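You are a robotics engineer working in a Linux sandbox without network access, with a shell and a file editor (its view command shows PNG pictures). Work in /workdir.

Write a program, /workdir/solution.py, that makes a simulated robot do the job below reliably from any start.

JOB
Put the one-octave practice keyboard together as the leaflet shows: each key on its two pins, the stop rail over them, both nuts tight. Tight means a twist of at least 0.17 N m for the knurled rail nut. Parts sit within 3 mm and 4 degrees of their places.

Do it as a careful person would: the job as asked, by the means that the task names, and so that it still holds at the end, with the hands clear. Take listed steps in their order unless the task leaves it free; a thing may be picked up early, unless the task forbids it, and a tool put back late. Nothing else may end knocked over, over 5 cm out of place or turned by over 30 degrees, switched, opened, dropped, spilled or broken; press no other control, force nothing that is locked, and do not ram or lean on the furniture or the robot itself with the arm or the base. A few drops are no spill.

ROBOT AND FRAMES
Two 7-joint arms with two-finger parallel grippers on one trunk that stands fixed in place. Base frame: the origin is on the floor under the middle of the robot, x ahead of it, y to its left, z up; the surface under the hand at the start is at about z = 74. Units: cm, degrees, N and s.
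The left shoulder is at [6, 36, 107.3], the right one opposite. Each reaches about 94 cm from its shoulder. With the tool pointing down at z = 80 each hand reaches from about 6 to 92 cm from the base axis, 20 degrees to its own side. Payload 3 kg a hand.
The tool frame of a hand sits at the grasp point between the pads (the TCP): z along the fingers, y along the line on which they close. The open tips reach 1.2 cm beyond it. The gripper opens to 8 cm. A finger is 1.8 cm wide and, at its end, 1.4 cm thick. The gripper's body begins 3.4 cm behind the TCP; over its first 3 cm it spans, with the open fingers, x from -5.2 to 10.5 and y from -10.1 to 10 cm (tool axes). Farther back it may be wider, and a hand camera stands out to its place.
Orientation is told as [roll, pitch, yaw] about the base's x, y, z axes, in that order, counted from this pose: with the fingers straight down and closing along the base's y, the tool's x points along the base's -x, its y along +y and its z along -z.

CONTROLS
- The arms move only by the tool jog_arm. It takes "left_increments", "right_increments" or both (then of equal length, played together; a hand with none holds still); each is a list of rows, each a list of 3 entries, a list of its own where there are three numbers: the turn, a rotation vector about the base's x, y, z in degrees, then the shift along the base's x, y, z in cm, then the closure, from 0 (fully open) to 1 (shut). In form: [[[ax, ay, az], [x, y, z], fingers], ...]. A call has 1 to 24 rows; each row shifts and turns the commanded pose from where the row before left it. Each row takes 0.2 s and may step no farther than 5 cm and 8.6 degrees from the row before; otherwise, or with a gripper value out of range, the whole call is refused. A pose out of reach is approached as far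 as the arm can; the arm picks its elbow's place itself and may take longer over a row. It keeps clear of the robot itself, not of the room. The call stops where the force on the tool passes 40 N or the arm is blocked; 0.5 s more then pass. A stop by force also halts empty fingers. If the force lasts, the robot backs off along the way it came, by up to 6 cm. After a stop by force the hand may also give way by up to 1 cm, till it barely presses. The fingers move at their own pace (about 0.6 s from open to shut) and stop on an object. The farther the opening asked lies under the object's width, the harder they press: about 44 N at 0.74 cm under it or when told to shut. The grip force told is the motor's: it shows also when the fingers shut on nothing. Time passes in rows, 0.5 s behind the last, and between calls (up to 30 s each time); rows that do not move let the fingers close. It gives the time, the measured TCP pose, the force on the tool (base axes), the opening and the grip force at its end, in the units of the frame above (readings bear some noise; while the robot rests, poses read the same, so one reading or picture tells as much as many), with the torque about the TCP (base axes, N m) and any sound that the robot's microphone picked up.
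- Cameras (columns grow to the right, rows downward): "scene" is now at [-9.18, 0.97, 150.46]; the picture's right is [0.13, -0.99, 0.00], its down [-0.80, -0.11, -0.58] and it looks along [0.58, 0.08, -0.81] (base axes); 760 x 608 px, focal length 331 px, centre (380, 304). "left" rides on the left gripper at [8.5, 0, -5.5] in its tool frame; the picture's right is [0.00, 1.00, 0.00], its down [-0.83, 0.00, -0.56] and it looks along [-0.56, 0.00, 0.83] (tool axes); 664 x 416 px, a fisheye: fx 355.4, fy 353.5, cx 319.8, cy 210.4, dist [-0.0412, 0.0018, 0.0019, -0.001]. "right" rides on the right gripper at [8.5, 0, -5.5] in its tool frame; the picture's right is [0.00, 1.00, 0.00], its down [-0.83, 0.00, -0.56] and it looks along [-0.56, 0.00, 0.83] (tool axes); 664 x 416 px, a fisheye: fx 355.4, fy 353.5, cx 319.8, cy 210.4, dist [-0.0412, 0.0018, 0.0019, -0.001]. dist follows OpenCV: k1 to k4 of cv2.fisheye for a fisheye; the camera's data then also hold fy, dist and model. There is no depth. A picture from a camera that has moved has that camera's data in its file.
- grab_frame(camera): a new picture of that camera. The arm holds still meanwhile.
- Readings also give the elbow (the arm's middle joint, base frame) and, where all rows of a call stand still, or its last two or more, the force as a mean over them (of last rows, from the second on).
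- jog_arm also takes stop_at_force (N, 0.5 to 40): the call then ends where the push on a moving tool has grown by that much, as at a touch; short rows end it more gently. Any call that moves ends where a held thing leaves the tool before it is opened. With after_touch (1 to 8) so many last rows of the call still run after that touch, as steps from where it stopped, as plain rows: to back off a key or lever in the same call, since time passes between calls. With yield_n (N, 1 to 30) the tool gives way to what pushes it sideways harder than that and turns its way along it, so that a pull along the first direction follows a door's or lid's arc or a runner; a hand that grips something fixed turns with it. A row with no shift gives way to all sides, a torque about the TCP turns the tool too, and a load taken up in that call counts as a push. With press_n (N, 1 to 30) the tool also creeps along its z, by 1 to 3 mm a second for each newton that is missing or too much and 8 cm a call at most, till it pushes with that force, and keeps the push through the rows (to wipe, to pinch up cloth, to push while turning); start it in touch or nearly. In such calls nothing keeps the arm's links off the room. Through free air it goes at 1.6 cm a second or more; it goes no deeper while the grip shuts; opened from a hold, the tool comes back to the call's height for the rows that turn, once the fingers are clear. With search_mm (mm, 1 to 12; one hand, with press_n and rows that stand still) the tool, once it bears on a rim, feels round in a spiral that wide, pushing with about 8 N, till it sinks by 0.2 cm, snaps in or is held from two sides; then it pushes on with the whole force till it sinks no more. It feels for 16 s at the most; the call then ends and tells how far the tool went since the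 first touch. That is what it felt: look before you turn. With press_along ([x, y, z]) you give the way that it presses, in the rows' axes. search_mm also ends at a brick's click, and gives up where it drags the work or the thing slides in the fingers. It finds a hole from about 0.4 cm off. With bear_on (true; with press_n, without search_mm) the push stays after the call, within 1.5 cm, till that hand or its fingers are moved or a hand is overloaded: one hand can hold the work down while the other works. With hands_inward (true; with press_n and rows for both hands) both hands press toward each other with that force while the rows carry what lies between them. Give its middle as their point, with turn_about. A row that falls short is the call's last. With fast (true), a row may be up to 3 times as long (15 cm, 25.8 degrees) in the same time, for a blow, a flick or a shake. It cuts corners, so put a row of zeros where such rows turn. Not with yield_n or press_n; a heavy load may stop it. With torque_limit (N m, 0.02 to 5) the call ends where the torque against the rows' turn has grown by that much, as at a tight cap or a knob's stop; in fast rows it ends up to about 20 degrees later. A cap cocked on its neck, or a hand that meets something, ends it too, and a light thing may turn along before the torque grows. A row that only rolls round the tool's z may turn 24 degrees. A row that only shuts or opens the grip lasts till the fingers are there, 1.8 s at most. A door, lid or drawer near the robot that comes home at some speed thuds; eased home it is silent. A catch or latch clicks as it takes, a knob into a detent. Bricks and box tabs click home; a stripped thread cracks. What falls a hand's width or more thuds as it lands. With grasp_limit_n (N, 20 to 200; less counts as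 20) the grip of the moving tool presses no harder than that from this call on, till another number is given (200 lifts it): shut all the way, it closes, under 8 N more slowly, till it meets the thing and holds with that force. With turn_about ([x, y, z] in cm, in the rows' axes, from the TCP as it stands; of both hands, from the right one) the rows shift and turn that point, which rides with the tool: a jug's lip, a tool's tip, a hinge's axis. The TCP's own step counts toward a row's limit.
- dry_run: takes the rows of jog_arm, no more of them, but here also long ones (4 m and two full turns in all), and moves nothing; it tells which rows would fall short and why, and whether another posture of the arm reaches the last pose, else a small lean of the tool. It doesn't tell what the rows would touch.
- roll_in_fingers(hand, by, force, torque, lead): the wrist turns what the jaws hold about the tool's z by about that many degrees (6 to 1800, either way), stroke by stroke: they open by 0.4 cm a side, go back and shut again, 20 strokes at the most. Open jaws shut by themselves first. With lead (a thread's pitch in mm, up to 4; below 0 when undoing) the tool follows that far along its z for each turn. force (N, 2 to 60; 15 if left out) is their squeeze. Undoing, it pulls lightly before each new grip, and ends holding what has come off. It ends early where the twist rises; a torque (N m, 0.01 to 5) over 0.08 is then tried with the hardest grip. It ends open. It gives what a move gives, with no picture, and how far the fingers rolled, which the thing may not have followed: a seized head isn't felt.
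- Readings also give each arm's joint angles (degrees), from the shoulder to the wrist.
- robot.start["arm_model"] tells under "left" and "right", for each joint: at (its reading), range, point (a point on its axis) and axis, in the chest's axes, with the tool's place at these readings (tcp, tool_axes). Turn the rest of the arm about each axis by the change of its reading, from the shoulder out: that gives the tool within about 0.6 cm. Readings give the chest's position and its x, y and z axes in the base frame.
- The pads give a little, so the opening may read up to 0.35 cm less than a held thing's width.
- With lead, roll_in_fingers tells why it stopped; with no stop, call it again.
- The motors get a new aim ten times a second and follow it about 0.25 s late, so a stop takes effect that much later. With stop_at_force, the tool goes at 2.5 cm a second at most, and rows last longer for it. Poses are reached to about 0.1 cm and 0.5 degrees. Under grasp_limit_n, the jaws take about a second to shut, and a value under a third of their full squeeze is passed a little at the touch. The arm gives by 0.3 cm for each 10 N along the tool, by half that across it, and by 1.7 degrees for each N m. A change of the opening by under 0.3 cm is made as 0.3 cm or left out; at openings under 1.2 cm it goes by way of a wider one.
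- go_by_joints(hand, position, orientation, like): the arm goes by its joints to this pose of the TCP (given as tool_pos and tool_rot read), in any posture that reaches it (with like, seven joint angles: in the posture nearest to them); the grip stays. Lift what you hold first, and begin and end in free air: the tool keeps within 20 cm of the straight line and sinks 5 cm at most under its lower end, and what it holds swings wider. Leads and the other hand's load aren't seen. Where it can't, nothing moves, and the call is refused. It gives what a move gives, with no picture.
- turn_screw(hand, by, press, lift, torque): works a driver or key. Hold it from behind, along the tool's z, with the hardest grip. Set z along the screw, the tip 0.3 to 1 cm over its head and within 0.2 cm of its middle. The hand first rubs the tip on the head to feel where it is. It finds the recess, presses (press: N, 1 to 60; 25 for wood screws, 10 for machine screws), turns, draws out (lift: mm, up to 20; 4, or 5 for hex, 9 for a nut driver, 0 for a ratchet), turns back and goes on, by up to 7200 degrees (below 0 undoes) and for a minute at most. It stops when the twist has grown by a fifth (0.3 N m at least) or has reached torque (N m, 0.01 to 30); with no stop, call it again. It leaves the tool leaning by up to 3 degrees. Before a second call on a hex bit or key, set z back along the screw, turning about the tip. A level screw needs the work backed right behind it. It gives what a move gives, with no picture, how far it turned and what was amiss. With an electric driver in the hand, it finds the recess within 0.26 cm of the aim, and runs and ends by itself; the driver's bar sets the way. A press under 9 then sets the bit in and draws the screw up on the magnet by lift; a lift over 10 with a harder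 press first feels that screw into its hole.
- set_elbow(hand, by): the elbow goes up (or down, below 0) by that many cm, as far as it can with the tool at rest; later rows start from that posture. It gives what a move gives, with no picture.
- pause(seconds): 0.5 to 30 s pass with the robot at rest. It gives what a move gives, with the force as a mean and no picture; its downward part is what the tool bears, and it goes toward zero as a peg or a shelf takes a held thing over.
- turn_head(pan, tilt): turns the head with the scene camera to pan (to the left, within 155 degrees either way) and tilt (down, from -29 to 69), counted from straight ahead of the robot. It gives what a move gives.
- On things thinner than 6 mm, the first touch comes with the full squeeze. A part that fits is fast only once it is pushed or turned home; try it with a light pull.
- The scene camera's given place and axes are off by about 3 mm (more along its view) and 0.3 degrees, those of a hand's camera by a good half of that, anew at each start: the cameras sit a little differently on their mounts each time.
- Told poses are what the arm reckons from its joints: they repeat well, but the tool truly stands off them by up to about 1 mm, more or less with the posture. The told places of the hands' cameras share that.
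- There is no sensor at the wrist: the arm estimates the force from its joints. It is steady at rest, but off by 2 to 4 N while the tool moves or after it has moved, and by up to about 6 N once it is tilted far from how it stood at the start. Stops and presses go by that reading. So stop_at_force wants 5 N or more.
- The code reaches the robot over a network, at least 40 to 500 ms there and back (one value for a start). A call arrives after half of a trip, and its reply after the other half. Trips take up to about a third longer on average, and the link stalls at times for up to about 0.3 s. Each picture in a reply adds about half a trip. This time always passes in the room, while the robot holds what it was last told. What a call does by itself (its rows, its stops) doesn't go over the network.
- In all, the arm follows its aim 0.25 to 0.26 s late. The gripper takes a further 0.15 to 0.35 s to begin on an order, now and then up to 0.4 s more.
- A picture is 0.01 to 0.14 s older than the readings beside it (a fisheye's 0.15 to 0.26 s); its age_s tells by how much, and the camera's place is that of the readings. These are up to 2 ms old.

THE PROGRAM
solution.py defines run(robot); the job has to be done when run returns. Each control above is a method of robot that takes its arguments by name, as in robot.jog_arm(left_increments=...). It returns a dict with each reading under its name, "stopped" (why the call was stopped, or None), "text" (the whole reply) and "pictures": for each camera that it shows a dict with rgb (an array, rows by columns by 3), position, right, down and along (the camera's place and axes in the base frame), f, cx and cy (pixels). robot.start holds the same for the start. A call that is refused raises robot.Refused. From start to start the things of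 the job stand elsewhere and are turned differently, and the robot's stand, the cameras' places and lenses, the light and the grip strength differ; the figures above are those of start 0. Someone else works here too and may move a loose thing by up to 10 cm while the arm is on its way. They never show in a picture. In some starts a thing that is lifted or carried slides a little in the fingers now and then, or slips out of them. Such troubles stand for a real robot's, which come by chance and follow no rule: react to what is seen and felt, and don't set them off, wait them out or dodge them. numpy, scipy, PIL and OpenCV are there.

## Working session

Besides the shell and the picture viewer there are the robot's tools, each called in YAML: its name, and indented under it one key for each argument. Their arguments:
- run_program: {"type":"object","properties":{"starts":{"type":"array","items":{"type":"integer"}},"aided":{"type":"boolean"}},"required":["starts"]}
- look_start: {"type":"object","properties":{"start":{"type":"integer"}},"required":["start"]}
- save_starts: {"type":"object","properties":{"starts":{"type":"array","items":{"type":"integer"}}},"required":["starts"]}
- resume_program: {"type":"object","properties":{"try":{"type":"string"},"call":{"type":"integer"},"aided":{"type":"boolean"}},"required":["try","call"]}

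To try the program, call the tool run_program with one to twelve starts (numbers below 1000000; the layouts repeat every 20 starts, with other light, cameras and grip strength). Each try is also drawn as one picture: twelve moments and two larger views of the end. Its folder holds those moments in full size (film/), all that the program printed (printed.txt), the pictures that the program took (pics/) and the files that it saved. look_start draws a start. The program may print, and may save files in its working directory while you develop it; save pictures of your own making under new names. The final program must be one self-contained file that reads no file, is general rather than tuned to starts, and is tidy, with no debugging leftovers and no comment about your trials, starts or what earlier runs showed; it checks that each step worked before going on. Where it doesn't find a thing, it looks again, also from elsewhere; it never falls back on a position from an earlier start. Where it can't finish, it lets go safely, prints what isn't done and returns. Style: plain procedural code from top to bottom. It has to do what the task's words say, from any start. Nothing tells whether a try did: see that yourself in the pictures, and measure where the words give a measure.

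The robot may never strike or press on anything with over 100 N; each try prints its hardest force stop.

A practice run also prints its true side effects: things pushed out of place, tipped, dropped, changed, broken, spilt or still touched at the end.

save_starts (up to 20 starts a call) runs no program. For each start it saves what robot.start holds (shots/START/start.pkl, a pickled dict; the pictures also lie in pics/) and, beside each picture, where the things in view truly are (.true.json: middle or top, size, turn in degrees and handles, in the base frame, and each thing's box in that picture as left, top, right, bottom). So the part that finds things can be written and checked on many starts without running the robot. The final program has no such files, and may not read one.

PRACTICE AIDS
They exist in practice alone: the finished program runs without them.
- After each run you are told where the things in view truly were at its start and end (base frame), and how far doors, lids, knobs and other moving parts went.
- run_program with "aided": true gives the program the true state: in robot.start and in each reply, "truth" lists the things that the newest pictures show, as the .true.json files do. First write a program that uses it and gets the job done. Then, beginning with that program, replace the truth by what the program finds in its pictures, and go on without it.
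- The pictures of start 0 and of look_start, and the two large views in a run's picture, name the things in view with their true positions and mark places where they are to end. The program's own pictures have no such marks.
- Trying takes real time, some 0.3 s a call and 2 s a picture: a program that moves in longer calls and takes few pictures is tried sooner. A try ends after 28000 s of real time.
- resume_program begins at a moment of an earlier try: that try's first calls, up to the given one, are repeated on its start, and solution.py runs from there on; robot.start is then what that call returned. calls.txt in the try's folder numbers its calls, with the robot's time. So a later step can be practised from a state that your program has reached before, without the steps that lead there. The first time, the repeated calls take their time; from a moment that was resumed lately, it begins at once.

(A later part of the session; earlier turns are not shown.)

```bash
cd /workdir; cat src/g_steps.py
```

```text
# ---------------------------------------------------------------- looking the table over

SURVEY_ROUNDS = (
    (((46, 20, 117), 30), ((48, 44, 117), 28), ((62, 46, 117), 16), ((60, 19, 117), 14)),
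    (((40, 8, 114), 34), ((40, 34, 112), 34), ((54, 56, 112), 24), ((66, 34, 114), 22), ((58, 4, 116), 22)),
)


def survey(wanted):
    """Finds the frame, the leaflet and the loose parts; looks from elsewhere while any is missing."""
    views, guess = [], None
    for places in SURVEY_ROUNDS:
        for hand in SIDE:
            take_turn(hand)
            state['opening'][hand] = OPEN
            for (x, y, z), pitch in places:
                travel(hand, camera_at(hand, (x, y * SIDE[hand], z), 0, pitch))
                views.append(look(hand))
        found = read_table(views, wanted)
        note('survey', [part['kind'] for part in found['parts']], 'frame' in found, 'leaflet' in found)
        guess = found.pop('frame', guess)
        state.update(found)
        if len(found['parts']) == len(wanted) and guess is not None and 'leaflet' in state:
            break
    if guess is None or 'leaflet' not in state:
        raise Trouble('the frame or the leaflet is not to be seen')
    state.setdefault('frame', guess)
    find_frame([best_view([view for view in views if view['hand'] == hand], guess, outline('frame')[::9, :3])
                for hand in SIDE], [guess])


def find_frame(views, guesses=()):
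    """Follows the frame in pictures; the pose it gives also holds the arm's own small errors.

    Where it has shifted, or there are guesses from afar, the fit is also tried with a wider search.
    """
    T, quality = fit('frame', views, state['frame'], (0.15, 0.15, 0.05, 0.06, 0.06, 0.4), 5, covers=seated())
    note('  frame q%.2f' % quality, difference(state['frame'], T))
    shifted = quality < 0.55 or (np.abs(difference(state['frame'], T)[[0, 1, 5]]) > (0.25, 0.25, 0.45)).any()
    for start in [state['frame'], *guesses] if shifted or guesses else []:
        wide, merit = fit('frame', views, start, (1, 1, 0.05, 0.06, 0.06, 3), 20, covers=seated())
        note('  frame wide q%.2f' % merit, difference(state['frame'], wide))
        if merit > quality - 0.05:
            T, quality = wide, max(merit, quality)
    if quality < (0.35 if guesses else 0.48):
        raise Trouble('the frame is not where it was')
    state['frame'] = lying('frame', *T[:2, 3], yaw_of(T))
    return T


def calibrate(hand):
    """Works out how the hand's camera sits on its mount, from views of the frame in several turns."""
    state['opening'][hand] = OPEN
    centre = state['frame'][:3, 3]
    poses = [camera_at(hand, centre + (-4, 0, 32), 0, 30)]
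    poses += [hand_pose(centre + (0, 0, 15), -turn * SIDE[hand]) for turn in (0, 60, 120, 180)]
    views = []
    for T in poses:
        travel(hand, within_reach(hand, T))
        views.append(look(hand))
    frame = state['frame']

    def place(x, i):
        return inv(views[i]['told'] @ nudge(x[3:9]) @ nudge(x[9 + 6 * i:])) @ frame @ pose((*x[:2], 0), (0, 0, x[2]))

    spread = [0.5, 0.5, 1.5] + [0.2, 0.2, 0.3, 0.2, 0.2, 0.2] + [0.04, 0.04, 0.04, 0.05, 0.05, 0.05] * len(views)
    x, quality = adjust('frame', views, place, spread, (14, 10, 7, 5, 4, 3, 2, 2), seated())
    note('mount', hand, x[:9], quality)
    if quality < 0.5:
        raise Trouble('the frame is not where it was')
    state['mount'][hand] = nudge(x[3:9])
    state['frame'] = frame @ pose((*x[:2], 0), (0, 0, x[2]))
    state['calibrated'].add(hand)


def get_ready(hand):
    take_turn(hand)
    if hand not in state['calibrated']:
        calibrate(hand)


# ---------------------------------------------------------------- picking up

def find_again(view, part, reach):
    """Brings a loose part's pose up to date; tells whether the view shows it about where it was."""
    covers = [(other['kind'], other['pose']) for other in state['parts'] if other is not part]
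    covers += [('frame', state['frame'])] + seated()
    if isinstance(part['kind'], Fallen):
        T, quality = fit(part['kind'], [view], part['pose'], (0.15, 0.15, 0.08, 0.3, 2, 0.4), 7, covers=covers)
        quality *= likeness(part['kind'], T, [view])
        note('  close', part['kind'], 'q%.2f' % quality, difference(part['pose'], T))
        if quality > 0.42:
            part['pose'] = T
        return quality > 0.42
    T, quality = fit_lying(part['kind'], view, part['pose'], reach, covers)
    note('  close', part['kind'], 'q%.2f' % quality, difference(part['pose'], T))
    found = quality > (0.63 if part['kind'] == 'nut' else 0.55)
    if found:
        part['pose'] = lying(part['kind'], *T[:2, 3], yaw_of(part['pose'] if part['kind'] == 'nut' else T))
    return found


def above(hand, T, grip, height):
    """The tool's pose over its grip on a part at T, upright but for the grip's pitch."""
    at = T @ grip_pose(grip, False)
    return within_reach(hand, hand_pose(at[:3, 3] + (0, 0, height), yaw_of(at @ DOWN), grip['pitch']))


def look_closely(hand, part, grip):
    """Looks at the part and its neighbours from just above it."""
    state['opening'][hand] = OPEN
    travel(hand, above(hand, part['pose'], grip, 9))
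    view = look(hand)
    if not find_again(view, part, 14):
        raise Trouble(f"the {name_of(part['kind'])} is not where it was")
    for other in neighbours(part):
        find_again(view, other, 7)


def approach(hand, kind, at, short, force):
    """Feels its way towards a grip. One that is blocked is shunned from then on."""
    if not move(hand, backed(at, short), step=0.45, touch=force):
        note('  blocked', difference(at, tool(hand)), state['reply'][hand + '_wrist_force'])
        state['blocked'].append(at)
        raise Trouble(f'the fingers met something on the way to the {name_of(kind)}')


def pick(hand, part, grip):
    """Takes the part and lifts it; gives the load, with its pose in the tool's axes."""
    kind, at = part['kind'], part['pose'] @ grip_pose(grip)
    state['opening'][hand] = grip['opening']
    travel(hand, backed(at, 6))
    approach(hand, kind, at, 2.4, 10)
    if not find_again(look(hand), part, 10) or norm((part['pose'] @ grip_pose(grip) - at)[:3, 3]) > 0.5:
        raise Trouble(f'the {name_of(kind)} has been moved')
    at = part['pose'] @ grip_pose(grip)
    move(hand, backed(at, 2.0), touch=10)
    approach(hand, kind, at, 0, 8)
    note('  at', difference(at, tool(hand)))
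    held = inv(tool(hand)) @ at @ inv(grip_pose(grip, False))
    load = dict(kind=kind, grip=grip, held=pose((0, -held[1, 3], 0)) @ held, taken_from=part['pose'])
    set_fingers(hand, 0)
    note('  gap', gap(hand))
    if abs(gap(hand) - WIDTH[kind]) > 0.3:
        set_fingers(hand, max(gap(hand) + 0.6, grip['opening']))
        raise Trouble(f'the fingers missed the {name_of(kind)}')
    state['parts'] = [loose for loose in state['parts'] if loose is not part]
    state['load'] = load
    move(hand, raised(tool(hand), 2), step=1)
    move(hand, raised(tool(hand), 4), above(hand, part['pose'], grip, max(TRAVEL_HEIGHT - at[2, 3], 8)), step=3)
    measure_load(look(hand), load)
    return load


def measure_load(view, load):
    """Brings the load's pose in the fingers up to date, as it may have slid or turned.

    Several fits are compared, as a gleam can pass for an edge. Those nearest to the last pose are favoured.
    """
    kind = load['kind']
    if view['gap'] < WIDTH[kind] - 0.4:
        raise Trouble(f'the {name_of(kind)} slipped out')
    if isinstance(kind, Fallen) or load.get('handed'):
        return tool_in(view) @ load['held']
    firm, free = (0.05, 0.03, 0.03, 0.2, 0.3, 0.1), (0.4, 0.1, 0.15, 0.5, 0.5 if kind == 'nut' else 2, 0.5)
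    pitches = (0,) if kind == 'nut' else (0, 5, -5, 10, -10, 16, -16, 23, -23)
    rounds = [[(pose(), firm, 3)] * ('measured' in load) + [(pose((0, 0, z)), free, 7) for z in (0, 0.25, -0.25)]]
    rounds += [[(pose((x, 0, 0), (0, pitch, 0)), free, 14) for x in (0, 0.7, -0.7, 1.5, -1.5, 2.5, -2.5)]
               for pitch in pitches]
    for tries in rounds:
        fits = []
        for slip, spread, reach in tries:
            T, quality = fit(kind, [view], tool_in(view), spread, reach, slip @ load['held'])
            note('  held q%.2f' % quality, difference(np.eye(4), inv(tool_in(view)) @ T @ inv(load['held'])))
            if quality > 0.58:
                fits.append((share_met(kind, view, T) + 0.12 * (spread is firm) - 0.2 * norm(slip[:3, 3]), T))
            if quality > 0.9 and spread is firm:
                break
        if fits:
            T = max(fits, key=by_score)[1]
            load.update(held=inv(tool_in(view)) @ T, measured=True)
            view['load'] = [(kind, T)]
            return T
    raise Trouble(f'the {kind} is not to be made out in the fingers')


def let_go(hand):
    set_fingers(hand, gap(hand) + 0.6)
    state['load'] = None
    move(hand, backed(tool(hand), 4), raised(backed(tool(hand), 4), 3), step=2)


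def drag(hand, part, grip, shift):
    """Presses the shut fingers on the part and slides it over the table."""
    at = part['pose'] @ grip_pose(grip)
    state['opening'][hand] = 0
    travel(hand, backed(at, 6))
    move(hand, backed(at, 1.5), step=0.5, touch=10)
    move(hand, backed(at, -0.4), step=0.25, touch=5)
    rows = rows_through(hand, [pose(shift) @ tool(hand)], 0.7)
    call('jog_arm', press_n=6, press_along=[0, 0, -1], **{hand + '_increments': rows})
    note('  dragged', shift, difference(pose(shift) @ at, tool(hand)), state['reply'][hand + '_wrist_force'], state['reply']['stopped'])
    move(hand, raised(tool(hand), 6), step=2)
    part.update(pose=pose(shift) @ part['pose'], doubt=isinstance(part['kind'], Fallen))
    state['surveyed'] = False


def put_down(hand, load, rest):
    """Lays the load on the table."""
    travel(hand, raised(rest @ inv(load['held']), 9), load)
    measure_load(look(hand), load)
    at = rest @ inv(load['held'])
    move(hand, raised(at, 1.5), step=2)
    move(hand, raised(at, -0.1), step=0.3, touch=6)
    let_go(hand)
    state['parts'].append({'kind': load['kind'], 'pose': rest})


# ---------------------------------------------------------------- setting a part in its place

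ASIDE = [(x, y, 0) for y, x in np.vstack([ring(0, 2), ring(0.09, 6)[[0, 3, 1, 4, 2, 5]], ring(0.17, 6)])]


def marks(kind):
    """The points of a part that have to meet pins or studs."""
    if kind == 'nut':
        return np.array([(0, 0, -1.5)])
    if kind == 'rail':
        return np.array([(0, -STUD_X, -1.4), (0, STUD_X, -1.4)])
    return np.array([(0, 0, -HEIGHT[kind]), (0, -8.8 if kind == 'black' else -13.3, -HEIGHT[kind])])


def release_pose(load, seat):
    """The part's pose in the frame's axes when the fingers have to let go, short of its neighbours.

    A key goes in nose down, so that it is on both its pins by then.
    """
    kind = load['kind']
    if kind == 'nut':
        return raised(seat, 0.55)
    tips = apply(inv(load['held']), [(x, y, TIP) for x in (-0.9, 0.9) for y in (-2.3, 2.3)])
    if kind == 'rail':
        return raised(seat, max(0.0, 6.35 - apply(seat, tips)[:, 2].min()))
    tilt = 0.0
    for _ in range(8):
        T = seat @ pose((0, 0, -1.3), (tilt, 0, 0)) @ pose((0, 0, 1.3))
        T = raised(T, 5.35 - apply(T, tips)[:, 2].min())
        tilt = np.clip(tilt + 3 * (apply(T, marks(kind))[1, 2] - 3.45), 0, 6)
    return T


def misfit(kind, T, goal):
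    """For each mark of a part at T, how far it is from where it is at the goal: across, along, up."""
    return (apply(T, marks(kind)) - apply(goal, marks(kind))) @ goal[:3, :3]


def line_up(hand, load, goal):
    """Corrects the arm until the load's marks stand over the goal's."""
    for attempt in range(8):
        error = misfit(load['kind'], tool(hand) @ load['held'], goal)
        note('   line', error.ravel())
        if (np.abs(error) < np.array((0.035, 0.05, 0.12)) * (1 + 0.1 * attempt)).all():
            return
        share = 1.0 if np.abs(error).max() > 0.15 else 0.6
        move(hand, tool(hand) @ nudge(share * difference(tool(hand), goal @ inv(load['held']))))


def feel_down(hand, load, start, end):
    """Lines the load up at the start and lowers it gently; tells whether it reached the end."""
    line_up(hand, load, start)
    move(hand, end @ inv(start) @ tool(hand), step=0.25, touch=6)
    error = misfit(load['kind'], measure_load(look(hand), load), end)
    note('  in', error.ravel(), state['reply'][hand + '_wrist_force'])
    return (np.abs(error) < (0.25, 0.3, 0.45 if load['kind'] == 'nut' else 0.25)).all()


def sight(hand, load):
    """A picture in which the load has been measured."""
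    view = look(hand)
    measure_load(view, load)
    return view


def lower_onto_pins(hand, load, seat):
    """Lowers a key onto its pins or a nut onto its stud, and tries a little aside where it catches."""
    over, short = (2.0, 1.2) if load['kind'] == 'nut' else (5.4, 2.15)
    travel(hand, state['frame'] @ raised(release_pose(load, seat), over) @ inv(load['held']), load)
    for aside in ASIDE:
        goal = find_frame([sight(hand, load)]) @ release_pose(load, seat)
        move(hand, raised(goal, over) @ inv(load['held']), raised(goal, short) @ inv(load['held']), step=1.5)
        goal = find_frame([sight(hand, load)]) @ pose(aside) @ release_pose(load, seat)
        if feel_down(hand, load, raised(goal, short), goal):
            return
        move(hand, raised(tool(hand), over - (tool(hand) @ load['held'] - goal)[2, 3]), step=1.5)
    raise Trouble(f"the {load['kind']} does not go into its place")


def lower_rail(hand, load, seat):
    """Threads the rail onto the stud under the camera, then lets its far end down onto the other."""
    on_studs, views = raised(seat, STUD_TOP - CHEEK_TOP), []
    for beside in (2.5, -2.5):
        travel(hand, state['frame'] @ on_studs @ pose((beside, 0, 1.3)) @ inv(load['held']), load)
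        views.append(sight(hand, load))
    frame = find_frame(views)
    end = np.sign(apply(inv(load['held']), state['lens'][hand][:3, 3])[1])
    hole = pose((0, end * STUD_X, -1.4))

    def tipped(near, far, aside, swing=0.0):
        turn = np.degrees(np.array([end * (near - far), 0, swing]) / (2 * STUD_X))
        return frame @ pose(aside) @ on_studs @ hole @ pose((0, 0, near), turn) @ inv(hole)

    for aside in ASIDE:
        if feel_down(hand, load, tipped(0.4, 1.3, aside), tipped(-0.5, 0.4, aside)):
            break
        move(hand, raised(tool(hand), 0.5))
    else:
        raise Trouble('the rail does not go onto the first stud')
    for swing in (0, 0.12, -0.12, 0, 0.24, -0.24, 0.36, -0.36):
        if feel_down(hand, load, tipped(-0.5, 0.4, aside, swing), tipped(-0.7, -0.6, aside, swing)):
            drop = (tool(hand) @ load['held'] - frame @ release_pose(load, seat))[2, 3]
            move(hand, raised(tool(hand), -drop), step=0.25, touch=8)
            note('  down', misfit('rail', tool(hand) @ load['held'], frame @ seat).ravel())
            if np.ptp(misfit('rail', measure_load(look(hand), load), frame @ seat)[:, 2]) < 1.2:
                return
    raise Trouble('the rail does not go onto the second stud')


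def find_in_place(hand, kind, seat, grip):
    """Looks for the part at its seat, from more than one side if need be; gives its pose or None."""
    first = {'black': -1.5, 'rail': -3.5, 'nut': 0}.get(kind, -8) if grip['spin'] > 0 or kind == 'nut' else 3
    state['opening'][hand] = OPEN
    seen = None
    for along, beside, height in ((first, 0, 8), (first - 2, 2.5, 10), (first + 2, -2.5, 7)):
        at = state['frame'] @ seat @ grip_pose(dict(grip, along=along, roll=0))
        travel(hand, within_reach(hand, raised(at @ pose((0, beside, 0)), height)))
        view = look(hand)
        goal = find_frame([dict(view, load=[(kind, state['frame'] @ seat)])]) @ seat
        T, quality = fit(kind, [view], goal, (0.15, 0.2, 0.3, 1.0, 0.3, 0.6), 10)
        note('  seat q%.2f' % quality, misfit(kind, T, goal).ravel())
        if quality > 0.55 and (kind != 'rail' or rail_likeness(T, [view]) > 0.4):
            seen = misfit(kind, T, goal)
            if is_home(seen):
                break
    return seen


def is_home(error):
    return error is not None and (np.abs(error) < (0.25, 0.3, 0.35)).all()


def tighten(hand, seat):
    """Runs the nut down its stud until it bears on the rail and has taken the twist twice.

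    Where the pads slip before that twist is reached, it asks for less, but always more than the job does.
    """
    twist, twisted, down = TWIST, 0, False
    for _ in range(12):
        reply = call('roll_in_fingers', hand=hand, by=360 if down else 720, force=15, torque=twist, lead=THREAD_MM)
        note('  roll', reply['stopped'], reply['fingers rolled'], reply['strokes'], reply[hand + '_joint angles'][6], apply(inv(state['frame'] @ seat), tool(hand)[:3, 3]), twist, reply['time'])
        state['load'], state['opening'][hand] = None, gap(hand)
        if 'twist' in (reply['stopped'] or ''):
            twisted += 1
        elif down and reply['fingers rolled'] > 300:
            twist = max(twist - 0.02, LEAST_TWIST)
        under = pose((*tool(hand)[:2, 3], TABLE + seat[2, 3] + 0.3))
        T, quality = fit('nut', [look(hand)], under, (0.1, 0.1, 0.4, 0.1, 0.1, 0.1), 14)
        note('  nut q%.2f' % quality, difference(state['frame'] @ seat, T))
        if quality < 0.5:
            raise Trouble('the nut is not on its stud')
        down = T[2, 3] < TABLE + seat[2, 3] + 0.16
        if twisted >= (2 if down else 4):
            move(hand, raised(tool(hand), 4))
            return
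        move(hand, hand_pose(T[:3, 3] + (0, 0, TIP - 0.95), yaw_of(tool(hand) @ DOWN)), step=0.4, touch=10)
    raise Trouble('the nut does not get tight')
```

```bash
cd /workdir; cat src/h_fallen.py src/i_job.py
```

```text
# ---------------------------------------------------------------- finding a part that has fallen

SWEEP_STEP, SWEEP_CELLS = 0.25, 177
SWEEP_LEVELS = np.arange(0, 9.3, 0.3)


def look_around(hand, centre):
    """Pictures of a place from above and from all round."""
    state['opening'][hand] = OPEN
    views = []
    for dx, dy in np.vstack([ring(11, 6), (0, 0)]):
        T = camera_at(hand, (centre[0] + dx, centre[1] + dy, TABLE + 31), 0, min(34, 31 + 1.2 * dx))
        travel(hand, within_reach(hand, T))
        views.append(look(hand))
    return views


def known_parts():
    return seated() + [(part['kind'], part['pose']) for part in state['parts']]


def known_heights(cells):
    """How high the things that are known stand above each cell."""
    heights = np.zeros(len(cells))
    things = [(body(kind), T) for kind, T in known_parts()]
    things += [(body('frame') + [((-9, -14, 0), (9, 14, KEY_BED))], state['frame']),
               ([((-22, -0.5, 0), (22, 40, 30))], state['leaflet'])]
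    for boxes, T in things:
        for box in boxes:
            corners = apply(T, corners_of([box]))
            heights = np.maximum(heights, within(cells, corners[:, :2], -0.1) * (corners[:, 2].max() - TABLE))
    return heights


def brownness(tint):
    """How much tints, told relative to the table's, look like the rail's wood."""
    return ramp(tint[..., 1], 0.22, 0.28) * ramp(tint[..., 2], -0.14, -0.08)


def colours_by_level(views, cells, known):
    """At each level over each cell: the mean tint, how much the views differ, and how many show it."""
    sums = np.zeros((len(SWEEP_LEVELS), *known.shape, 7), np.float32)
    layers = [np.dstack([cells, np.full(known.shape, TABLE + level)]) for level in SWEEP_LEVELS]
    for view in views:
        camera, picture = inv(eye_of(view)), tints(cv2.GaussianBlur(view['rgb'], (0, 0), 0.8)) * np.float32((1, 3, 3))
        clear = np.all([in_sight(view, apply(camera, layer.reshape(-1, 3))) for layer in layers[::15]], 0)
        clear, hidden = clear.reshape(known.shape), np.zeros(picture.shape[:2], np.float32)
        for i in reversed(range(len(layers))):
            uv = pixels(view, apply(camera, layers[i]))
            tint, seen = sample(picture, uv), sample(cv2.dilate(hidden, np.ones((5, 5))), uv) < 0.5
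            sums[i] += seen * clear[..., None] * np.dstack([tint, tint ** 2, np.ones(known.shape)])
            columns, rows = np.rint(uv[(known > SWEEP_LEVELS[i] + 0.2) & clear]).astype(int).T
            hidden[np.clip(rows, 0, len(hidden) - 1), np.clip(columns, 0, hidden.shape[1] - 1)] = 1
    means = sums[..., :6] / (sums[..., 6:] + 1e-6)
    return means[..., :3], np.sqrt(np.maximum(means[..., 3:] - means[..., :3] ** 2, 0)).sum(3), sums[..., 6]


def surplus(name, views, cells, known):
    """For each level and cell, how much better the views agree there than on what is known to lie below.

    The rail is also told by its colour, except near the frame's cheeks.
    """
    tint, discord, count = colours_by_level(views, cells, known)
    over, redness = SWEEP_LEVELS[:, None, None] - known, tint[..., 1]
    redness = redness - np.percentile(redness[0][(known == 0) & (count[0] > 0)], 20)
    discord += (over < 0.35) * (known == 0) * np.clip(redness - 0.15, 0, 0.5)
    share = gaussian_filter(np.float32(count > 2), (0, 1.6, 1.6))
    discord = gaussian_filter(discord * (count > 2), (0, 1.6, 1.6)) / (share + 1e-6)
    explained = np.where((over < 0.35) & (share > 0.4), discord, 9).min(0)
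    gain = (explained - discord) / (explained + discord + 0.1)
    if name == 'rail':
        local = apply(inv(state['frame']), np.dstack([cells, known]))
        apart = (np.abs(np.abs(local[..., 0]) - STUD_X) > 2.5) | (np.abs(local[..., 1]) > 15)
        gain += apart * (over < 3.5) * (brownness(tint / (1, 3, 3) - views[-1]['bare']) - 0.3)
    on_table = within(cells.reshape(-1, 2), state['table'], 0.5).reshape(known.shape)
    return np.where((explained < 9) & (share > 0.4) & on_table, np.where(over > 0.85, gain, -0.15), 0)


def likely_bars(name, views, cells, known):
    """The straight bars of the part's length that gather the most surplus, each as the pose of its middle."""
    length = length_of(name)
    scale, origin = np.array([SWEEP_STEP, SWEEP_STEP, SWEEP_LEVELS[1]]), np.r_[cells[0, 0], TABLE]
    gain, random, bars = surplus(name, views, cells, known).transpose(1, 2, 0).copy(), np.random.default_rng(0), []
    steps, span = np.arange(-length, length, 0.5), int(length / 0.5)
    while len(bars) < 3 and (gain > 0.1).sum() > 200:
        peaks = np.argwhere((gain > 0.1) & (gain >= maximum_filter(gain, (1, 1, 5))))
        odds = gain[tuple(peaks.T)] ** 2
        first, second = peaks[random.choice(len(peaks), (2, 12000), p=odds / odds.sum())] * scale
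        way = (second - first) / (norm(second - first, axis=1)[:, None] + 1e-6)
        points = first[:, None] + steps[:, None] * way[:, None]
        sums = np.cumsum(map_coordinates(gain, (points / scale).transpose(2, 0, 1), order=1, cval=-0.05), axis=1)
        totals = (sums[:, span:] - sums[:, :-span]) * ((np.abs(way[:, 2]) < 0.4) & way.any(1))[:, None]
        i, j = np.unravel_index(totals.argmax(), totals.shape)
        heading, slope = np.degrees([np.arctan2(-way[i, 0], way[i, 1]), np.arcsin(way[i, 2])])
        bars.append(pose(origin + points[i, j + span // 2], (0, 0, heading)) @ pose((0, 0, -0.7), (slope, 0, 0)))
        note('  bar %.2f' % (totals[i, j] / span), bars[-1][:3, 3], way[i])
        used = apply(bars[-1], [(x, y, 0) for x, y in spots((-1.6, 1.6), (-length / 2 - 2, length / 2 + 2))])
        gain[within(cells.reshape(-1, 2), used[:, :2], 0).reshape(known.shape)] = 0
    return bars


def likely_nuts(views, cells, known):
    """The places where a dark spot in a brassy ring shows at a nut's height above what is known."""
    tint, _, count = colours_by_level(views, cells, known)
    support = cv2.dilate(known, np.ones((3, 3)))
    level = np.abs(SWEEP_LEVELS[:, None, None] - support - HEIGHT['nut']).argmin(0)
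    tint, count = tint[(level, *np.indices(known.shape))], count[(level, *np.indices(known.shape))]
    around = np.array([np.roll(tint, np.rint(spot / SWEEP_STEP).astype(int), (0, 1)) for spot in ring(0.75, 12)])
    usual = np.median((tint[..., 1] - tint[..., 2])[count > 2])
    warmth = np.percentile(around[..., 1] - around[..., 2], 20, axis=0) - usual
    score = np.maximum(warmth + 0.3, 0) * (np.percentile(around[..., 0], 20, axis=0) - tint[..., 0]) * (count > 2)
    others = [(state['frame'] @ pose((x, STUD_Y, 0)), 1.4) for x in (-STUD_X, STUD_X)]
    others += [(T, 2.3) for kind, T in known_parts() if name_of(kind) == 'nut']
    for T, radius in others:
        score[norm(cells - T[:2, 3], axis=2) < radius] = 0
    peaks = np.argwhere((score >= maximum_filter(score, 9)) & (score > 0.02))
    return [pose((*cells[i, j], TABLE + support[i, j] + HEIGHT['nut']))
            for i, j in sorted(peaks, key=lambda peak: -score[tuple(peak)])[:8]]


def patches(kind):
    """Groups of points on a key, each with whether bare wood shows there. The first group always is."""
    def grid(*ranges):
        return np.array(list(itertools.product(*ranges)))

    flanks, front, back = (-0.61, 0.61), (-7.5, -6, -5, -4), (-2, 1.5, 3, 4.5, 5.5)
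    top = grid((0,), front, (0,))
    if kind == 'black':
        top = np.vstack([top + (0, 0, 1.1), grid((-0.52, 0.52), front, (0.55,))])
    return [(np.vstack([grid(flanks, back, (-0.9,)), grid((0,), back, (0, -1.8))]), True), (top, False),
            (grid(flanks, front, (-0.9,)), True), (grid((0,), front, (-1.8,)), True),
            (grid(flanks, (6.8, 8.1, 9.4), (-0.9,)), False)]


def rail_likeness(T, views):
    """The share of the rail's upper face that is brown in the views."""
    points, shares = np.linspace((0, -9, 0), (0, 9, 0), 19), [0]
    for view in views:
        seen = apply(inv(eye_of(view)) @ T, points)
        shares += list(brownness(tints_at(view, seen))[in_sight(view, seen)])
    return np.mean(shares)


def likeness(fallen, T, views):
    """How well the colours in the views agree with a part that lies so, from 0 to 1."""
    if fallen.kind in ('nut', 'rail'):
        return fallen.kind == 'nut' or rail_likeness(T, views) ** 0.5
    shares = []
    for points, wood in patches(fallen.kind):
        outward = np.where(np.abs(points[:, :1]) > 0.5, (1, 0, 0), (0, 0, 1)) * np.sign(points + (0, 0, 0.9))
        warmth, weight = [], []
        for view in views:
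            camera = inv(eye_of(view)) @ T @ rolled(fallen)
            to_eye = inv(camera)[:3, 3] - points
            facing = ramp((to_eye * outward).sum(1) / norm(to_eye, axis=1), 0.25, 0.7)
            tint = tints_at(view, apply(camera, points))
            warmth = np.r_[warmth, tint[:, 1] - tint[:, 2]]
            weight = np.r_[weight, facing * in_sight(view, apply(camera, points))]
        if not shares:
            limit = max(np.percentile(np.r_[warmth[weight > 0], 0], 75) - 0.25, 0.18)
        shares.append((weight @ ((warmth > limit) == wood) + 2) / (weight.sum() + 2))
    return np.prod(shares) ** 0.7


def try_lie(kind, views, middle, spread, reach, floor):
    """Fits a part with its middle about there; gives the score, the kind, the pose and the middle's pose."""
    T, quality = fit(kind, views, middle, spread, reach, inv(midway(kind)))
    axis = apply(T @ midway(kind), np.linspace((0, -0.5, 0), (0, 0.5, 0), 20) * length_of(kind))
    possible = T[2, 2] > 0.6 and np.mean(axis[:, 2] > floor(axis) - 0.3) > 0.85
    return quality * likeness(kind, T, views) * possible * (1 - 0.02 * abs(kind.quarters)), kind, T, T @ midway(kind)


def lie_along(bar, name, views, floor):
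    """Tries a key or the rail along the bar, every way round, and works the best tries up."""
    free, random = np.array((0.6, 1, 0.5, 2, 10, 3)), np.random.default_rng(0)
    lies = [max((try_lie(Fallen(name, quarters), views, bar @ pose((0, shift, 0), (0, 0, way)), free, 14, floor)
                 for shift in (0, 2, -2, 4, -4)), key=by_score) for way in (0, 180) for quarters in (0, 1, -1, 2)]
    for count in (8, 8, 5, 5, 3, 3, 3, 2, 2, 2):
        lies = [max(lie, try_lie(lie[1], views, lie[3] @ nudge(random.normal(0, (0.3, 0.7, 0.25, 1, 15, 1.5))),
                                 free, 10, floor), key=by_score) for lie in sorted(lies, key=by_score)[-count:]]
    note('   along', [(k, round(float(q), 2)) for q, k, _, _ in lies])
    return max(lies, key=by_score)


def best_lie(views, centre, names):
    """Of all the ways that one of these parts can lie about the centre, the one that suits the views best.

    A fallen part is first tried as it lay when it was last seen.
    """
    cells = centre + (np.indices((SWEEP_CELLS, SWEEP_CELLS)).transpose(1, 2, 0) - SWEEP_CELLS // 2) * SWEEP_STEP
    known, lies = known_heights(cells.reshape(-1, 2)).reshape(cells.shape[:2]), []

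    def floor(points):
        return TABLE + map_coordinates(known, (points[:, :2] - cells[0, 0]).T / SWEEP_STEP, order=0, cval=99)

    for part in state['lost']:
        if isinstance(part['kind'], Fallen) and part['kind'].kind in names:
            middle = part['pose'] @ midway(part['kind'])
            lies.append(try_lie(part['kind'], views, middle, (0.3, 0.3, 0.2, 1, 5, 1), 7, floor))
    for name in sorted(set(names) - {'nut'}) if max(map(by_score, lies), default=0) < 0.75 else []:
        bars = likely_bars(name, views, cells, known)
        for turn, bar in itertools.product(((0, 0, 0), (0, 45, 0), (0, 0, 6), (0, 0, -6)), bars):
            lies.append(lie_along(bar @ pose(turn=turn), name, views, floor))
            if lies[-1][0] > 0.6:
                break
    for T, quarters in itertools.product(likely_nuts(views, cells, known) if 'nut' in names else [], (0, 2)):
        unsure = 0.005 if T[2, 3] < TABLE + 2 else 0.1
        spread = (0.3, 0.3, unsure, 20 * unsure, 20 * unsure, 0.1)
        lies.append(try_lie(Fallen('nut', quarters), views, T @ midway('nut'), spread, 7, floor))
    note('  lies', [(k, round(float(q), 2)) for q, k, _, _ in sorted(lies, key=by_score)[::-1][:4]])
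    score, kind, T, _ = max(lies, key=by_score, default=(0, None, None, None))
    if score < 0.5:
        return None
    ways = [Fallen(kind.kind, quarters) for quarters in (0, 1, -1, 2)]
    kind, T = max(((way, T @ rolled(kind) @ inv(rolled(way))) for way in ways), key=lambda lie: lie[1][2, 2])
    note('  lie', kind, T[:3, 3], round(yaw_of(T)), T[2, :3])
    if kind.quarters == 0 and np.abs(apply(T, corners_of(body(kind)[:1]))[::2, 2] - TABLE).max() < 0.6:
        return {'kind': kind.kind, 'pose': lying(kind.kind, *T[:2, 3], yaw_of(T))}
    return {'kind': kind, 'pose': T}


def middle_of(part):
    return apply(part['pose'], corners_of(body(part['kind'])[:1]))[:, :2].mean(0)


def missing(wanted):
    found = collections.Counter(name_of(part['kind']) for part in state['parts'])
    return list(collections.Counter(wanted) - found)


def find_fallen(wanted, before):
    """Looks again at whatever has changed since a mishap, and round the places where parts were last seen."""
    def changed(part, others):
        return not any(other['kind'] == part['kind'] and not other.get('doubt')
                       and norm(middle_of(other) - middle_of(part)) < 0.8 for other in others)

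    lost = [part for part in before if part.get('doubt') or changed(part, state['parts'])]
    if not missing(wanted) and not any(part.get('doubt') or isinstance(part['kind'], Fallen) for part in lost):
        return
    new = [part for part in state['parts'] if changed(part, before)]
    state['parts'] = [part for part in state['parts'] if not changed(part, before)]
    places = [(part, (0, 0)) for part in new]
    places += [(part, offset) for offset in ((0, 0), (11, 0), (-11, 0), (0, 15), (0, -15)) for part in lost]
    for part, offset in places:
        centre = middle_of(part) + offset
        if name_of(part['kind']) in missing(wanted) and within(centre[None], state['table'], -5).all():
            hand = 'left' if centre[1] > 0 else 'right'
            get_ready(hand)
            views = look_around(hand, centre)
            while missing(wanted) and (lie := best_lie(views, centre, missing(wanted))):
                state['parts'].append(lie)
            if any(offset) and not set(missing(wanted)) - {part['kind'] for part in new}:
                break
    for part in new:
        if part['kind'] in missing(wanted):
            state['parts'].append(part)


# ---------------------------------------------------------------- turning a fallen part over

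MEETING = (50, 0, 98)


def hand_over(giver, load):
    """Lets the other hand take the part by its top, and gives that hand and its load."""
    taker, fallen = 'left' if giver == 'right' else 'right', load['kind']
    kind, spin = fallen.kind, load['grip']['spin']
    lean = pose(MEETING, (-45 * SIDE[giver] * abs(fallen.quarters), 0, 0)) @ inv(pose(MEETING))
    grip = dict(along=load['grip']['along'] - 15, spin=spin, roll=0, pitch=0,
                depth=min(1.3, HEIGHT[kind] - 0.35), opening=4)
    if kind == 'nut':
        grip.update(along=0, spin=90 - spin, depth=0.95)
    level = pose(MEETING, (0, 0, -spin)) @ inv(load['held'])
    travel(giver, level, load)
    move(giver, lean @ level)
    T = tool(giver) @ load['held'] @ rolled(fallen)
    waiting = {hand: hand_pose(np.add(MEETING, (0, 30 * SIDE[hand], 4))) for hand in SIDE}
    state['opening'][taker] = grip['opening']
    travel(taker, waiting[taker])
    move(taker, backed(T @ grip_pose(grip), 16), backed(T @ grip_pose(grip), 4), step=2)
    seen, quality = fit(kind, [look(taker)], T, (0.2, 0.2, 0.2, 1, 1, 1), 10)
    note('  handed q%.2f' % quality, difference(T, seen))
    T = seen if quality > 0.5 else T
    taken = move(taker, backed(T @ grip_pose(grip), 2.5), T @ grip_pose(grip), step=0.45, touch=10)
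    if taken:
        set_fingers(taker, 0)
        taken = abs(gap(taker) - WIDTH[kind]) < 0.3
    if taken:
        load = dict(kind=kind, grip=grip, held=inv(grip_pose(grip)), handed=True,
                    taken_from=lying(kind, *load['taken_from'][:2, 3], yaw_of(load['taken_from'])))
        state['hand'], state['load'] = taker, load
    keeper, other = (taker, giver) if taken else (giver, taker)
    set_fingers(other, 4)
    move(other, backed(tool(other), 4), backed(tool(other), 16), waiting[other], step=2)
    park(other)
    unwind(keeper, 20 * SIDE[keeper])
    if not taken:
        raise Trouble(f'the {kind} was not handed over')
    return taker, load


def lay_aside(hand, load):
    """Puts the load down on a free place that the hand can reach."""
    points = obstacles()
    for rest in resting_places(load['kind'], points):
        if grip_penalty(hand, dict(load['grip'], roll=0), rest, points) < 3:
            load['taken_from'] = rest
            return put_down(hand, load, rest)
    raise Trouble('there is no free place on the table')


# ---------------------------------------------------------------- the job

STEPS = [('C', 0), ('D', 2), ('E', 4), ('black', 1), ('black', 3), ('F', 5), ('G', 7), ('A', 9), ('B', 11),
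         ('black', 6), ('black', 8), ('black', 10), ('rail', 0), ('nut', -1), ('nut', 1)]


def take_stock():
    """Finds all that is still to be fitted, however it lies."""
    wanted, before = [kind for kind, _ in STEPS[len(state['fitted']):]], state['parts'] + state['lost']
    state['lost'] = before
    survey(wanted)
    find_fallen(wanted, before)
    state['lost'] = [dict(part, doubt=True) for part in before if name_of(part['kind']) in missing(wanted)]
    state['surveyed'] = True


def fetch(kind, where):
    """Picks a part up with a grip that can bring it to its seat; gives the hand and its load."""
    for _ in range(8):
        if not state['surveyed']:
            take_stock()
        plan = make_plan(kind, where)
        hand, part = plan['hand'], plan['part']
        note(part['kind'], where, hand, {k: round(float(v), 2) for k, v in plan['grip'].items() if v}, plan.get('rest') is not None, plan.get('shift'), state['reply']['time'])
        get_ready(hand)
        state['target'], part['aim'] = part, part['pose'] @ grip_pose(plan['grip'])
        look_closely(hand, part, plan['grip'])
        if 'shift' in plan:
            drag(hand, part, plan['grip'], plan['shift'])
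            continue
        grip = best_grip(hand, part['kind'], part['pose'], obstacles(part), plan['allowed'])[1]
        if not grip:
            continue
        note('  grip', {k: round(float(v), 2) for k, v in grip.items() if v})
        load = pick(hand, part, grip)
        if plan['rest'] is not None:
            put_down(hand, load, plan['rest'])
        elif isinstance(part['kind'], Fallen):
            lay_aside(*hand_over(hand, load))
        else:
            return hand, load
        state['parts'][-1]['doubt'] = isinstance(part['kind'], Fallen)
        state['surveyed'] = not any(isinstance(other['kind'], Fallen) for other in [part] + state['parts'])
    raise Trouble(f'no way to take the {kind}')


def take_up_again(kind):
    """Tells whether an earlier attempt has left the part in its place. Round a nut the fingers are set anew."""
    hand, seat, grip = state['placing']
    take_turn(hand)
    error = find_in_place(hand, kind, seat, grip)
    if kind != 'nut' or error is None:
        return is_home(error)
    at = raised(state['frame'] @ seat @ grip_pose(grip), error[0, 2])
    state['opening'][hand] = grip['opening']
    travel(hand, raised(at, 3))
    return move(hand, at, step=0.4, touch=8)


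def install(kind, where):
    """One step of the leaflet."""
    if state['placing'] and not take_up_again(kind):
        state['lost'].append({'kind': kind, 'pose': state['frame'] @ state['placing'][1], 'doubt': True})
        state['placing'] = None
    if not state['placing']:
        hand, load = fetch(kind, where)
        seat = seat_for(hand, kind, where, load['grip'])
        state['placing'] = hand, seat, load['grip']
        (lower_rail if kind == 'rail' else lower_onto_pins)(hand, load, seat)
        if kind != 'nut':
            let_go(hand)
    hand, seat, grip = state['placing']
    if kind == 'nut':
        tighten(hand, seat)
    if not is_home(find_in_place(hand, kind, seat, grip)):
        raise Trouble(f'the {kind} is not seated')
    state['fitted'].append((kind, seat))
    state['placing'] = None


def clear_hand():
    """Lays what the working hand holds back on the table, or notes where it was lost, and draws the hand away."""
    hand, load = state['hand'], state['load']
    if load and gap(hand) > 0.5:
        move(hand, raised(tool(hand), 3), step=1)
        travel(hand, raised(load['taken_from'] @ inv(load['held']), 8), load)
        move(hand, raised(tool(hand), -8.2), step=0.4, touch=6)
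        let_go(hand)
        state['parts'].append({'kind': load['kind'], 'pose': load['taken_from']})
        state['placing'] = None
    elif load:
        state['lost'].append({'kind': load['kind'], 'pose': tool(hand) @ load['held'], 'doubt': True})
    state['load'] = None
    if tool(hand)[2, 3] < TRAVEL_HEIGHT:
        move(hand, backed(tool(hand), 5), step=2)


def assemble():
    """Takes the steps in order; after a mishap it looks the table over anew and tries again.

    From the second mishap on, it also looks at the part from all round and prefers another grip.
    """
    failures = 0
    while len(state['fitted']) < len(STEPS) and failures < 10:
        try:
            if failures:
                clear_hand()
            install(*STEPS[len(state['fitted'])])
            failures = 0
        except (Trouble, state['robot'].Refused) as trouble:
            print('Trying again:', trouble)
            note('TROUBLE', trouble, state['reply']['time'])
            if failures and state['target']:
                state['target']['doubt'] = True
                state['blocked'].append(state['target']['aim'])
            failures, state['surveyed'] = failures + 1, False


def run(robot):
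    state.clear()
    state.update(robot=robot, reply=robot.start, hand='left', load=None, placing=None, target={},
                 fitted=[], parts=[], lost=[], blocked=[], surveyed=False, calibrated=set(),
                 opening={hand: OPEN for hand in SIDE}, mount={hand: np.eye(4) for hand in SIDE})
    state['lens'] = {hand: inv(tool(hand)) @ camera_pose(robot.start['pictures'][hand]) for hand in SIDE}
    assemble()
    try:
        clear_hand()
        for hand in SIDE:
            park(hand)
    except (Trouble, robot.Refused) as trouble:
        print('The hands are not clear:', trouble)
    for kind, where in STEPS[len(state['fitted']):]:
        print(f'Not done: fitting the {kind} at place {where}')
```

```bash
cd /workdir; cat src/f_plan.py; cat t38.py; cat mk.py; cat tmp/dbg.py; ls runs | tail -20
```

```text
# ---------------------------------------------------------------- choosing a grip

def grip_pose(grip, with_roll=True):
    """The tool's pose in the part's axes. A rolled grip rights the part as the fingers close."""
    return (pose((0, grip['along'], -grip['depth'] / 2), (0, 0, grip['spin']))
            @ pose(turn=(grip['roll'] * with_roll, 0, 0))
            @ pose((0, 0, -grip['depth'] / 2), (0, grip['pitch'], 0)) @ DOWN @ pose((0, 0, -TIP)))


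@functools.cache
def grips(kind):
    """The ways to take a part, the plainest first."""
    plays = (1.6, 1.0, 0.55) if isinstance(kind, Fallen) else (1.0, 0.55)
    depths = (1.3,) if kind == Fallen('nut', 2) else (0.95, 0.75)
    if name_of(kind) == 'nut':
        places = [(0, spin, 0) for spin in range(0, 360, 15)]
    elif isinstance(kind, Fallen):
        places = [(along, spin, 0.3 * abs(along - 4)) for spin in (90, -90)
                  for along in np.arange(-2 if kind.kind == 'black' else -9, 9.1)]
    elif kind == 'rail':
        places = [(-s * along, 90 * s, abs(along - 4)) for s in (1, -1) for along in (3.5, 4, 5, 6)]
    else:
        places = [(along, spin, 0.4 * abs(along - 3.5) + 5 * (spin < 0))
                  for along in (1.8, 2.6, 3.5, 4.5, 5.5, 6.5, 7.5) for spin in (90, -90)]
    leans = [(0, 0, 0)] + [(0, s * a, 1 + a / 4) for s in (1, -1) for a in (8, 15, 22, 30)]
    rolls = (6, 10, 13, 16, 20, 28, 36) if isinstance(kind, Fallen) else (6, 10, 13, 16, 20)
    leans += [(s * a, 0, 1 + a / 3) for s in (1, -1) for a in rolls]
    leans += [(roll, pitch, 6) for roll in (-8, 8) for pitch in (-12, -5, 5, 12)]
    options = [dict(along=along, spin=spin, roll=roll, pitch=pitch, depth=depth,
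                    opening=WIDTH[kind] + play + abs(roll) / 150,
                    cost=cost + more + 8 * (depths[0] - depth) + 2 * (plays[0] - play))
               for along, spin, cost in places for roll, pitch, more in leans for depth in depths for play in plays]
    return sorted(options, key=lambda grip: grip['cost'])


def grip_penalty(hand, grip, T, points):
    """How poor the grip is for a part that lies at T; infinite where it won't do."""
    at = T @ grip_pose(grip)
    reach = min(spare_reach(hand, at), spare_reach(hand, raised(at, 9)))
    if reach < 0:
        return np.inf
    boxes = hand_boxes(grip['opening'])
    room, height = clearance(boxes, at, points), lowest(boxes, at) - TABLE
    if room < -0.15 or height < 0.05:
        return np.inf
    room = min(room, height + 0.2)
    blocked = sum(norm(difference(at, tried) / (1, 1, 1, 8, 8, 8)) < 2 for tried in state['blocked'])
    return 25 * max(0.45 - room, 0) + 50 * max(0.1 - room, 0) + max(1.5 - reach, 0) + 6 * blocked


def seats(kind, where):
    """The poses in the frame's axes that the part may end in."""
    if kind == 'nut':
        return [pose((STUD_X * where, STUD_Y, CHEEK_TOP + 1.4 + 1.5), (0, 0, spin)) for spin in range(0, 360, 15)]
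    if kind == 'rail':
        return [pose((0, STUD_Y, CHEEK_TOP + 1.4), (0, 0, spin)) for spin in (-90, 90)]
    return [pose(((where - 5.5) * PITCH, BALANCE_Y, KEY_BED + HEIGHT[kind]))]


def seat_for(hand, kind, where, grip):
    """The seat that this grip can bring the part to, or None. Over a nut the camera stays above the keys."""
    if kind == 'nut' and (grip['roll'] or grip['pitch'] or grip['depth'] < 0.9):
        return None
    options = []
    for seat in seats(kind, where):
        at = state['frame'] @ seat @ grip_pose(grip, False)
        if min(spare_reach(hand, raised(at, by)) for by in (0, 6)) > 0.5:
            inward = -where * at[:3, 0] @ state['frame'][:3, 0]
            cost = -abs(inward) - 0.1 * inward if kind == 'nut' else abs(wrist_angle(hand, at) + 45)
            options.append((cost, seat))
    return min(options, key=by_score)[1] if options else None


def best_grip(hand, kind, T, points, allowed, limit=np.inf):
    """The cheapest allowed grip on a part at T, with its cost."""
    best, best_cost = None, limit
    for grip in grips(kind):
        if grip['cost'] >= best_cost:
            break
        cost = grip['cost'] + grip_penalty(hand, grip, T, points)
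        if name_of(kind) == 'nut':
            cost += abs(wrist_angle(hand, T @ grip_pose(grip)) + 45) / 200
        if cost < best_cost and allowed(grip):
            best, best_cost = grip, cost
    return best_cost, best


def suits_handing_over(hand, kind, grip):
    """Whether the grip turns the fallen part's top to the other hand and leaves room for it."""
    if kind.kind == 'nut':
        return kind.quarters == 2 and not grip['pitch']
    return (kind.quarters in (2, SIDE[hand] * np.sign(grip['spin']))
            and grip['along'] >= 6 and abs(grip['pitch']) <= 15)


def direct_plans(part, where, T, points, limit=np.inf):
    """For each hand, the best grip that takes the part from T straight to its seat, or else to the other hand."""
    plans = []
    for hand in SIDE:
        def allowed(grip, hand=hand):
            if isinstance(part['kind'], Fallen):
                return suits_handing_over(hand, part['kind'], grip)
            return seat_for(hand, part['kind'], where, grip) is not None
        cost, grip = best_grip(hand, part['kind'], T, points, allowed, limit)
        if grip:
            plans.append(dict(part=part, hand=hand, grip=grip, allowed=allowed, rest=None,
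                              cost=cost - 0.05 * SIDE[hand] * T[1, 3]))
    return plans


def resting_places(kind, points):
    """Free places on the table, the roomiest and most central first."""
    places = []
    for x, y in spots(np.arange(36, 80, 3), np.arange(-54, 55, 3)):
        for yaw in (0,) if name_of(kind) == 'nut' else (-90, 0, 90, 180):
            T = lying(kind, x, y, yaw_of(state['frame']) + 90 + yaw)
            room = free_to_slide(kind, T, points)
            if room > 2.5:
                places.append((np.hypot(x - 52, y) / 10 + (yaw != -90) - room, T))
    return [T for _, T in sorted(places, key=by_score)]


def plan_by_way_of_the_table(part, where, points):
    """A grip that brings the part to a free place from where it can be taken to its seat."""
    kind, plans = part['kind'], []
    hands = [hand for hand in SIDE if best_grip(hand, kind, part['pose'], points, lambda grip: True)[1]]
    for rest in resting_places(kind, points)[:60] if hands else []:
        if kind != Fallen(name_of(kind), 0) and not direct_plans(part, where, rest, points, 4):
            continue
        for hand in hands:
            def allowed(grip, hand=hand, rest=rest):
                return grip_penalty(hand, dict(grip, roll=0), rest, points) < 3
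            cost, grip = best_grip(hand, kind, part['pose'], points, allowed)
            if grip:
                plans.append(dict(part=part, hand=hand, grip=grip, allowed=allowed, rest=rest, cost=cost + 10))
        if plans:
            break
    return plans


def plan_dragging(part, points):
    """A way to drag a hemmed-in part under the shut fingers to where they can get round it."""
    kind, T = part['kind'], part['pose']
    on_table = T[2, 3] < TABLE + HEIGHT[kind] + 1.2
    least = min(free_to_slide(kind, T, points), 0.5) - 0.2
    sideways = 0 if name_of(kind) == 'nut' else 12 if HEIGHT[kind] > WIDTH[kind] else 2
    ways = sorted(itertools.product((3, 6, 10, 15), ring(1, 16).tolist()),
                  key=lambda way: way[0] + sideways * abs(way[1][0]))
    presses = [dict(along=along, spin=spin, roll=roll, pitch=pitch, depth=0, opening=0)
               for lean in (0, 10, -10, 20, -20, 30, -30) for roll, pitch in ((0, lean), (lean, 0))
               for along in ((0,) if name_of(kind) == 'nut' else (0, -1.5, 2, 4, 6)) for spin in (90, -90, 0, 180)]
    presses = [(hand, grip) for grip in presses for hand in SIDE if grip_penalty(hand, grip, T, points) < 6]
    for length, way in ways:
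        shift = length * (T[:3, :2] @ way) * (1, 1, 0)
        path = [pose(shift * step / length) @ T for step in range(length + 1)]
        if min(free_to_slide(kind, P, points) for P in path) < least:
            continue
        if any(best_grip(hand, kind, path[-1], points, lambda grip: True, 5)[1] for hand in SIDE):
            for hand, grip in presses:
                if all(grip_penalty(hand, grip, P, points) < 6 for P in path[::-2]):
                    return [dict(part=part, hand=hand, grip=grip, shift=shift, cost=22 if on_table else 60)]
    return []


def neighbours(part):
    points = top_points(part['kind'], part['pose'])
    return [other for other in state['parts']
            if other is not part and clearance(body(other['kind']), other['pose'], points) < 3]


def make_plan(kind, where):
    """Chooses which part to take, with which hand and grip. A fallen part comes first, the topmost of them.

    Where there is no getting at it, a neighbour is moved out of the way.
    """
    parts = [part for part in state['parts'] if isinstance(part['kind'], Fallen)]
    parts = [max(parts, key=lambda part: part['pose'][2, 3])] if parts else [
        part for part in state['parts'] if part['kind'] == kind]
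    plans = [plan for part in parts for plan in direct_plans(part, where, part['pose'], obstacles(part))]
    if min((plan['cost'] for plan in plans), default=np.inf) > 14:
        plans += [plan for part in parts for plan in plan_by_way_of_the_table(part, where, obstacles(part))]
    if min((plan['cost'] for plan in plans), default=np.inf) > 24:
        plans += [plan for part in parts for plan in plan_dragging(part, obstacles(part))]
    for other in [] if plans else [other for part in parts for other in neighbours(part)]:
        plans += (plan_by_way_of_the_table(other, dict(STEPS)[name_of(other['kind'])], obstacles(other))
                  or plan_dragging(other, obstacles(other)))
    if not plans:
        raise Trouble(f'no way to take the {kind}')
    return min(plans, key=lambda plan: plan['cost'])

from dev import *
import base64,subprocess
# state for resuming 034_start102 at the rail
R='runs/034_start102/pics/'
mount,frame=pickle.load(open('tmp/c102.pkl','rb'));state['mount']=mount
names=sorted(glob.glob(R+'*t.png'),key=lambda f:int(os.path.basename(f).split('_')[0]))
views=[lv(n) for n in names if '/000_' not in n][:8]
found=read_table(views,[k for k,_ in ORDER])
fitted=[(k,seats(k,w)[0]) for k,w in ORDER[:12]]
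g=dict(along=-4,spin=90,roll=0,pitch=0,depth=.95,opening=2.78,cost=0)
state['frame']=frame
st=dict(fitted=fitted,mount=mount,lens=state['lens'],parts=[p for p in found['parts'] if p['kind']=='nut'],load=None,calibrated={'left'},hand='left',opening={h:8. for h in SIDE},frame=frame,leaflet=found['leaflet'],table=found['table'],blocked=[],lost=[],surveyed=False,target={},placing=('left',seat_for('left','rail',0,g),g))
if sys.argv[1]=='held':
    st.update(placing=None,load=dict(kind='rail',grip=g,held=inv(grip_pose(g)),taken_from=[p for p in found['parts'] if p['kind']=='rail'][0]['pose']));st['opening']['left']=0
open('tmp/resume.py','w').write("""
import base64 as _b
def run(robot):
    state.clear();state.update(_pk.loads(_b.b64decode(%r)));state.update(robot=robot,reply=robot.start)
    call('pause',seconds=.5)
    test()
"""%base64.b64encode(pickle.dumps(st)))
subprocess.run(['python','mk.py','tmp/dbg.py','tmp/resume.py',sys.argv[2]])
import sys,glob
fs=sorted(glob.glob('/workdir/src/[a-y]_*.py'))+sys.argv[1:]
open('/workdir/solution.py','w').write(''.join(open(f).read() for f in fs))
np.set_printoptions(precision=2,suppress=True,linewidth=200)
import os as _os
_log=open('log.txt','w')
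def note(*a): print(*a,file=_log,flush=True)
_look=look
_n=[0]
def look(hand):
    v=_look(hand);_n[0]+=1;note('  [pic %d]'%_n[0]);return v
import pickle as _pk,io as _io,types as _ty,sys as _sy
_m=_ty.ModuleType('fallenmod');_m.Fallen=Fallen;_sy.modules['fallenmod']=_m;Fallen.__module__='fallenmod'
_fits=open('fits.pkl','wb')
def look(hand):
    v=_look(hand);_n[0]+=1;v['n']=_n[0];note('  [pic %d]'%_n[0]);return v
_fit=fit
def fit(kind,views,base,spread,reach,inner=np.eye(4),covers=()):
    T,q=_fit(kind,views,base,spread,reach,inner,covers)
    for view in (views if len(views)<3 else []): _pk.dump(dict(n=view['n'],kind=kind,T=T,q=q,covers=list(covers)+view['load'],gap=view['gap'],mount=dict(state['mount']),lens=state['lens'],base=base,spread=spread,reach=reach,inner=inner,fitted=list(state['fitted']),frame=state.get('frame')),_fits);_fits.flush()
    return T,q

_states=open('states.pkl','wb')
_install=install
def install(kind,where):
    _pk.dump({k:v for k,v in state.items() if k not in ('robot','reply')}|{'time':state['reply']['time']},_states);_states.flush()
    _install(kind,where)

_take_stock=take_stock
def take_stock():
    _take_stock();note('STOCK',[(p['kind'],middle_of(p).round()) for p in state['parts']],state['reply']['time'])
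    _pk.dump({k:v for k,v in state.items() if k not in ('robot','reply')}|{'time':state['reply']['time']},_states);_states.flush()
_arounds=open('arounds.pkl','wb')
_best_lie=best_lie
def best_lie(views,centre,names):
    _pk.dump(dict(names=names,centre=centre,ns=[v['n'] for v in views],state={k:v for k,v in state.items() if k not in ('robot','reply')}),_arounds);_arounds.flush()
    return _best_lie(views,centre,names)
030_start36
030_start38
030_start39
031_start38
032_start31
033_start39
034_start100
034_start101
034_start102
034_start103
034_start104
034_start105
034_start106
034_start107
034_start108
034_start109
034_start110
034_start111
035_start105
036_start102
```

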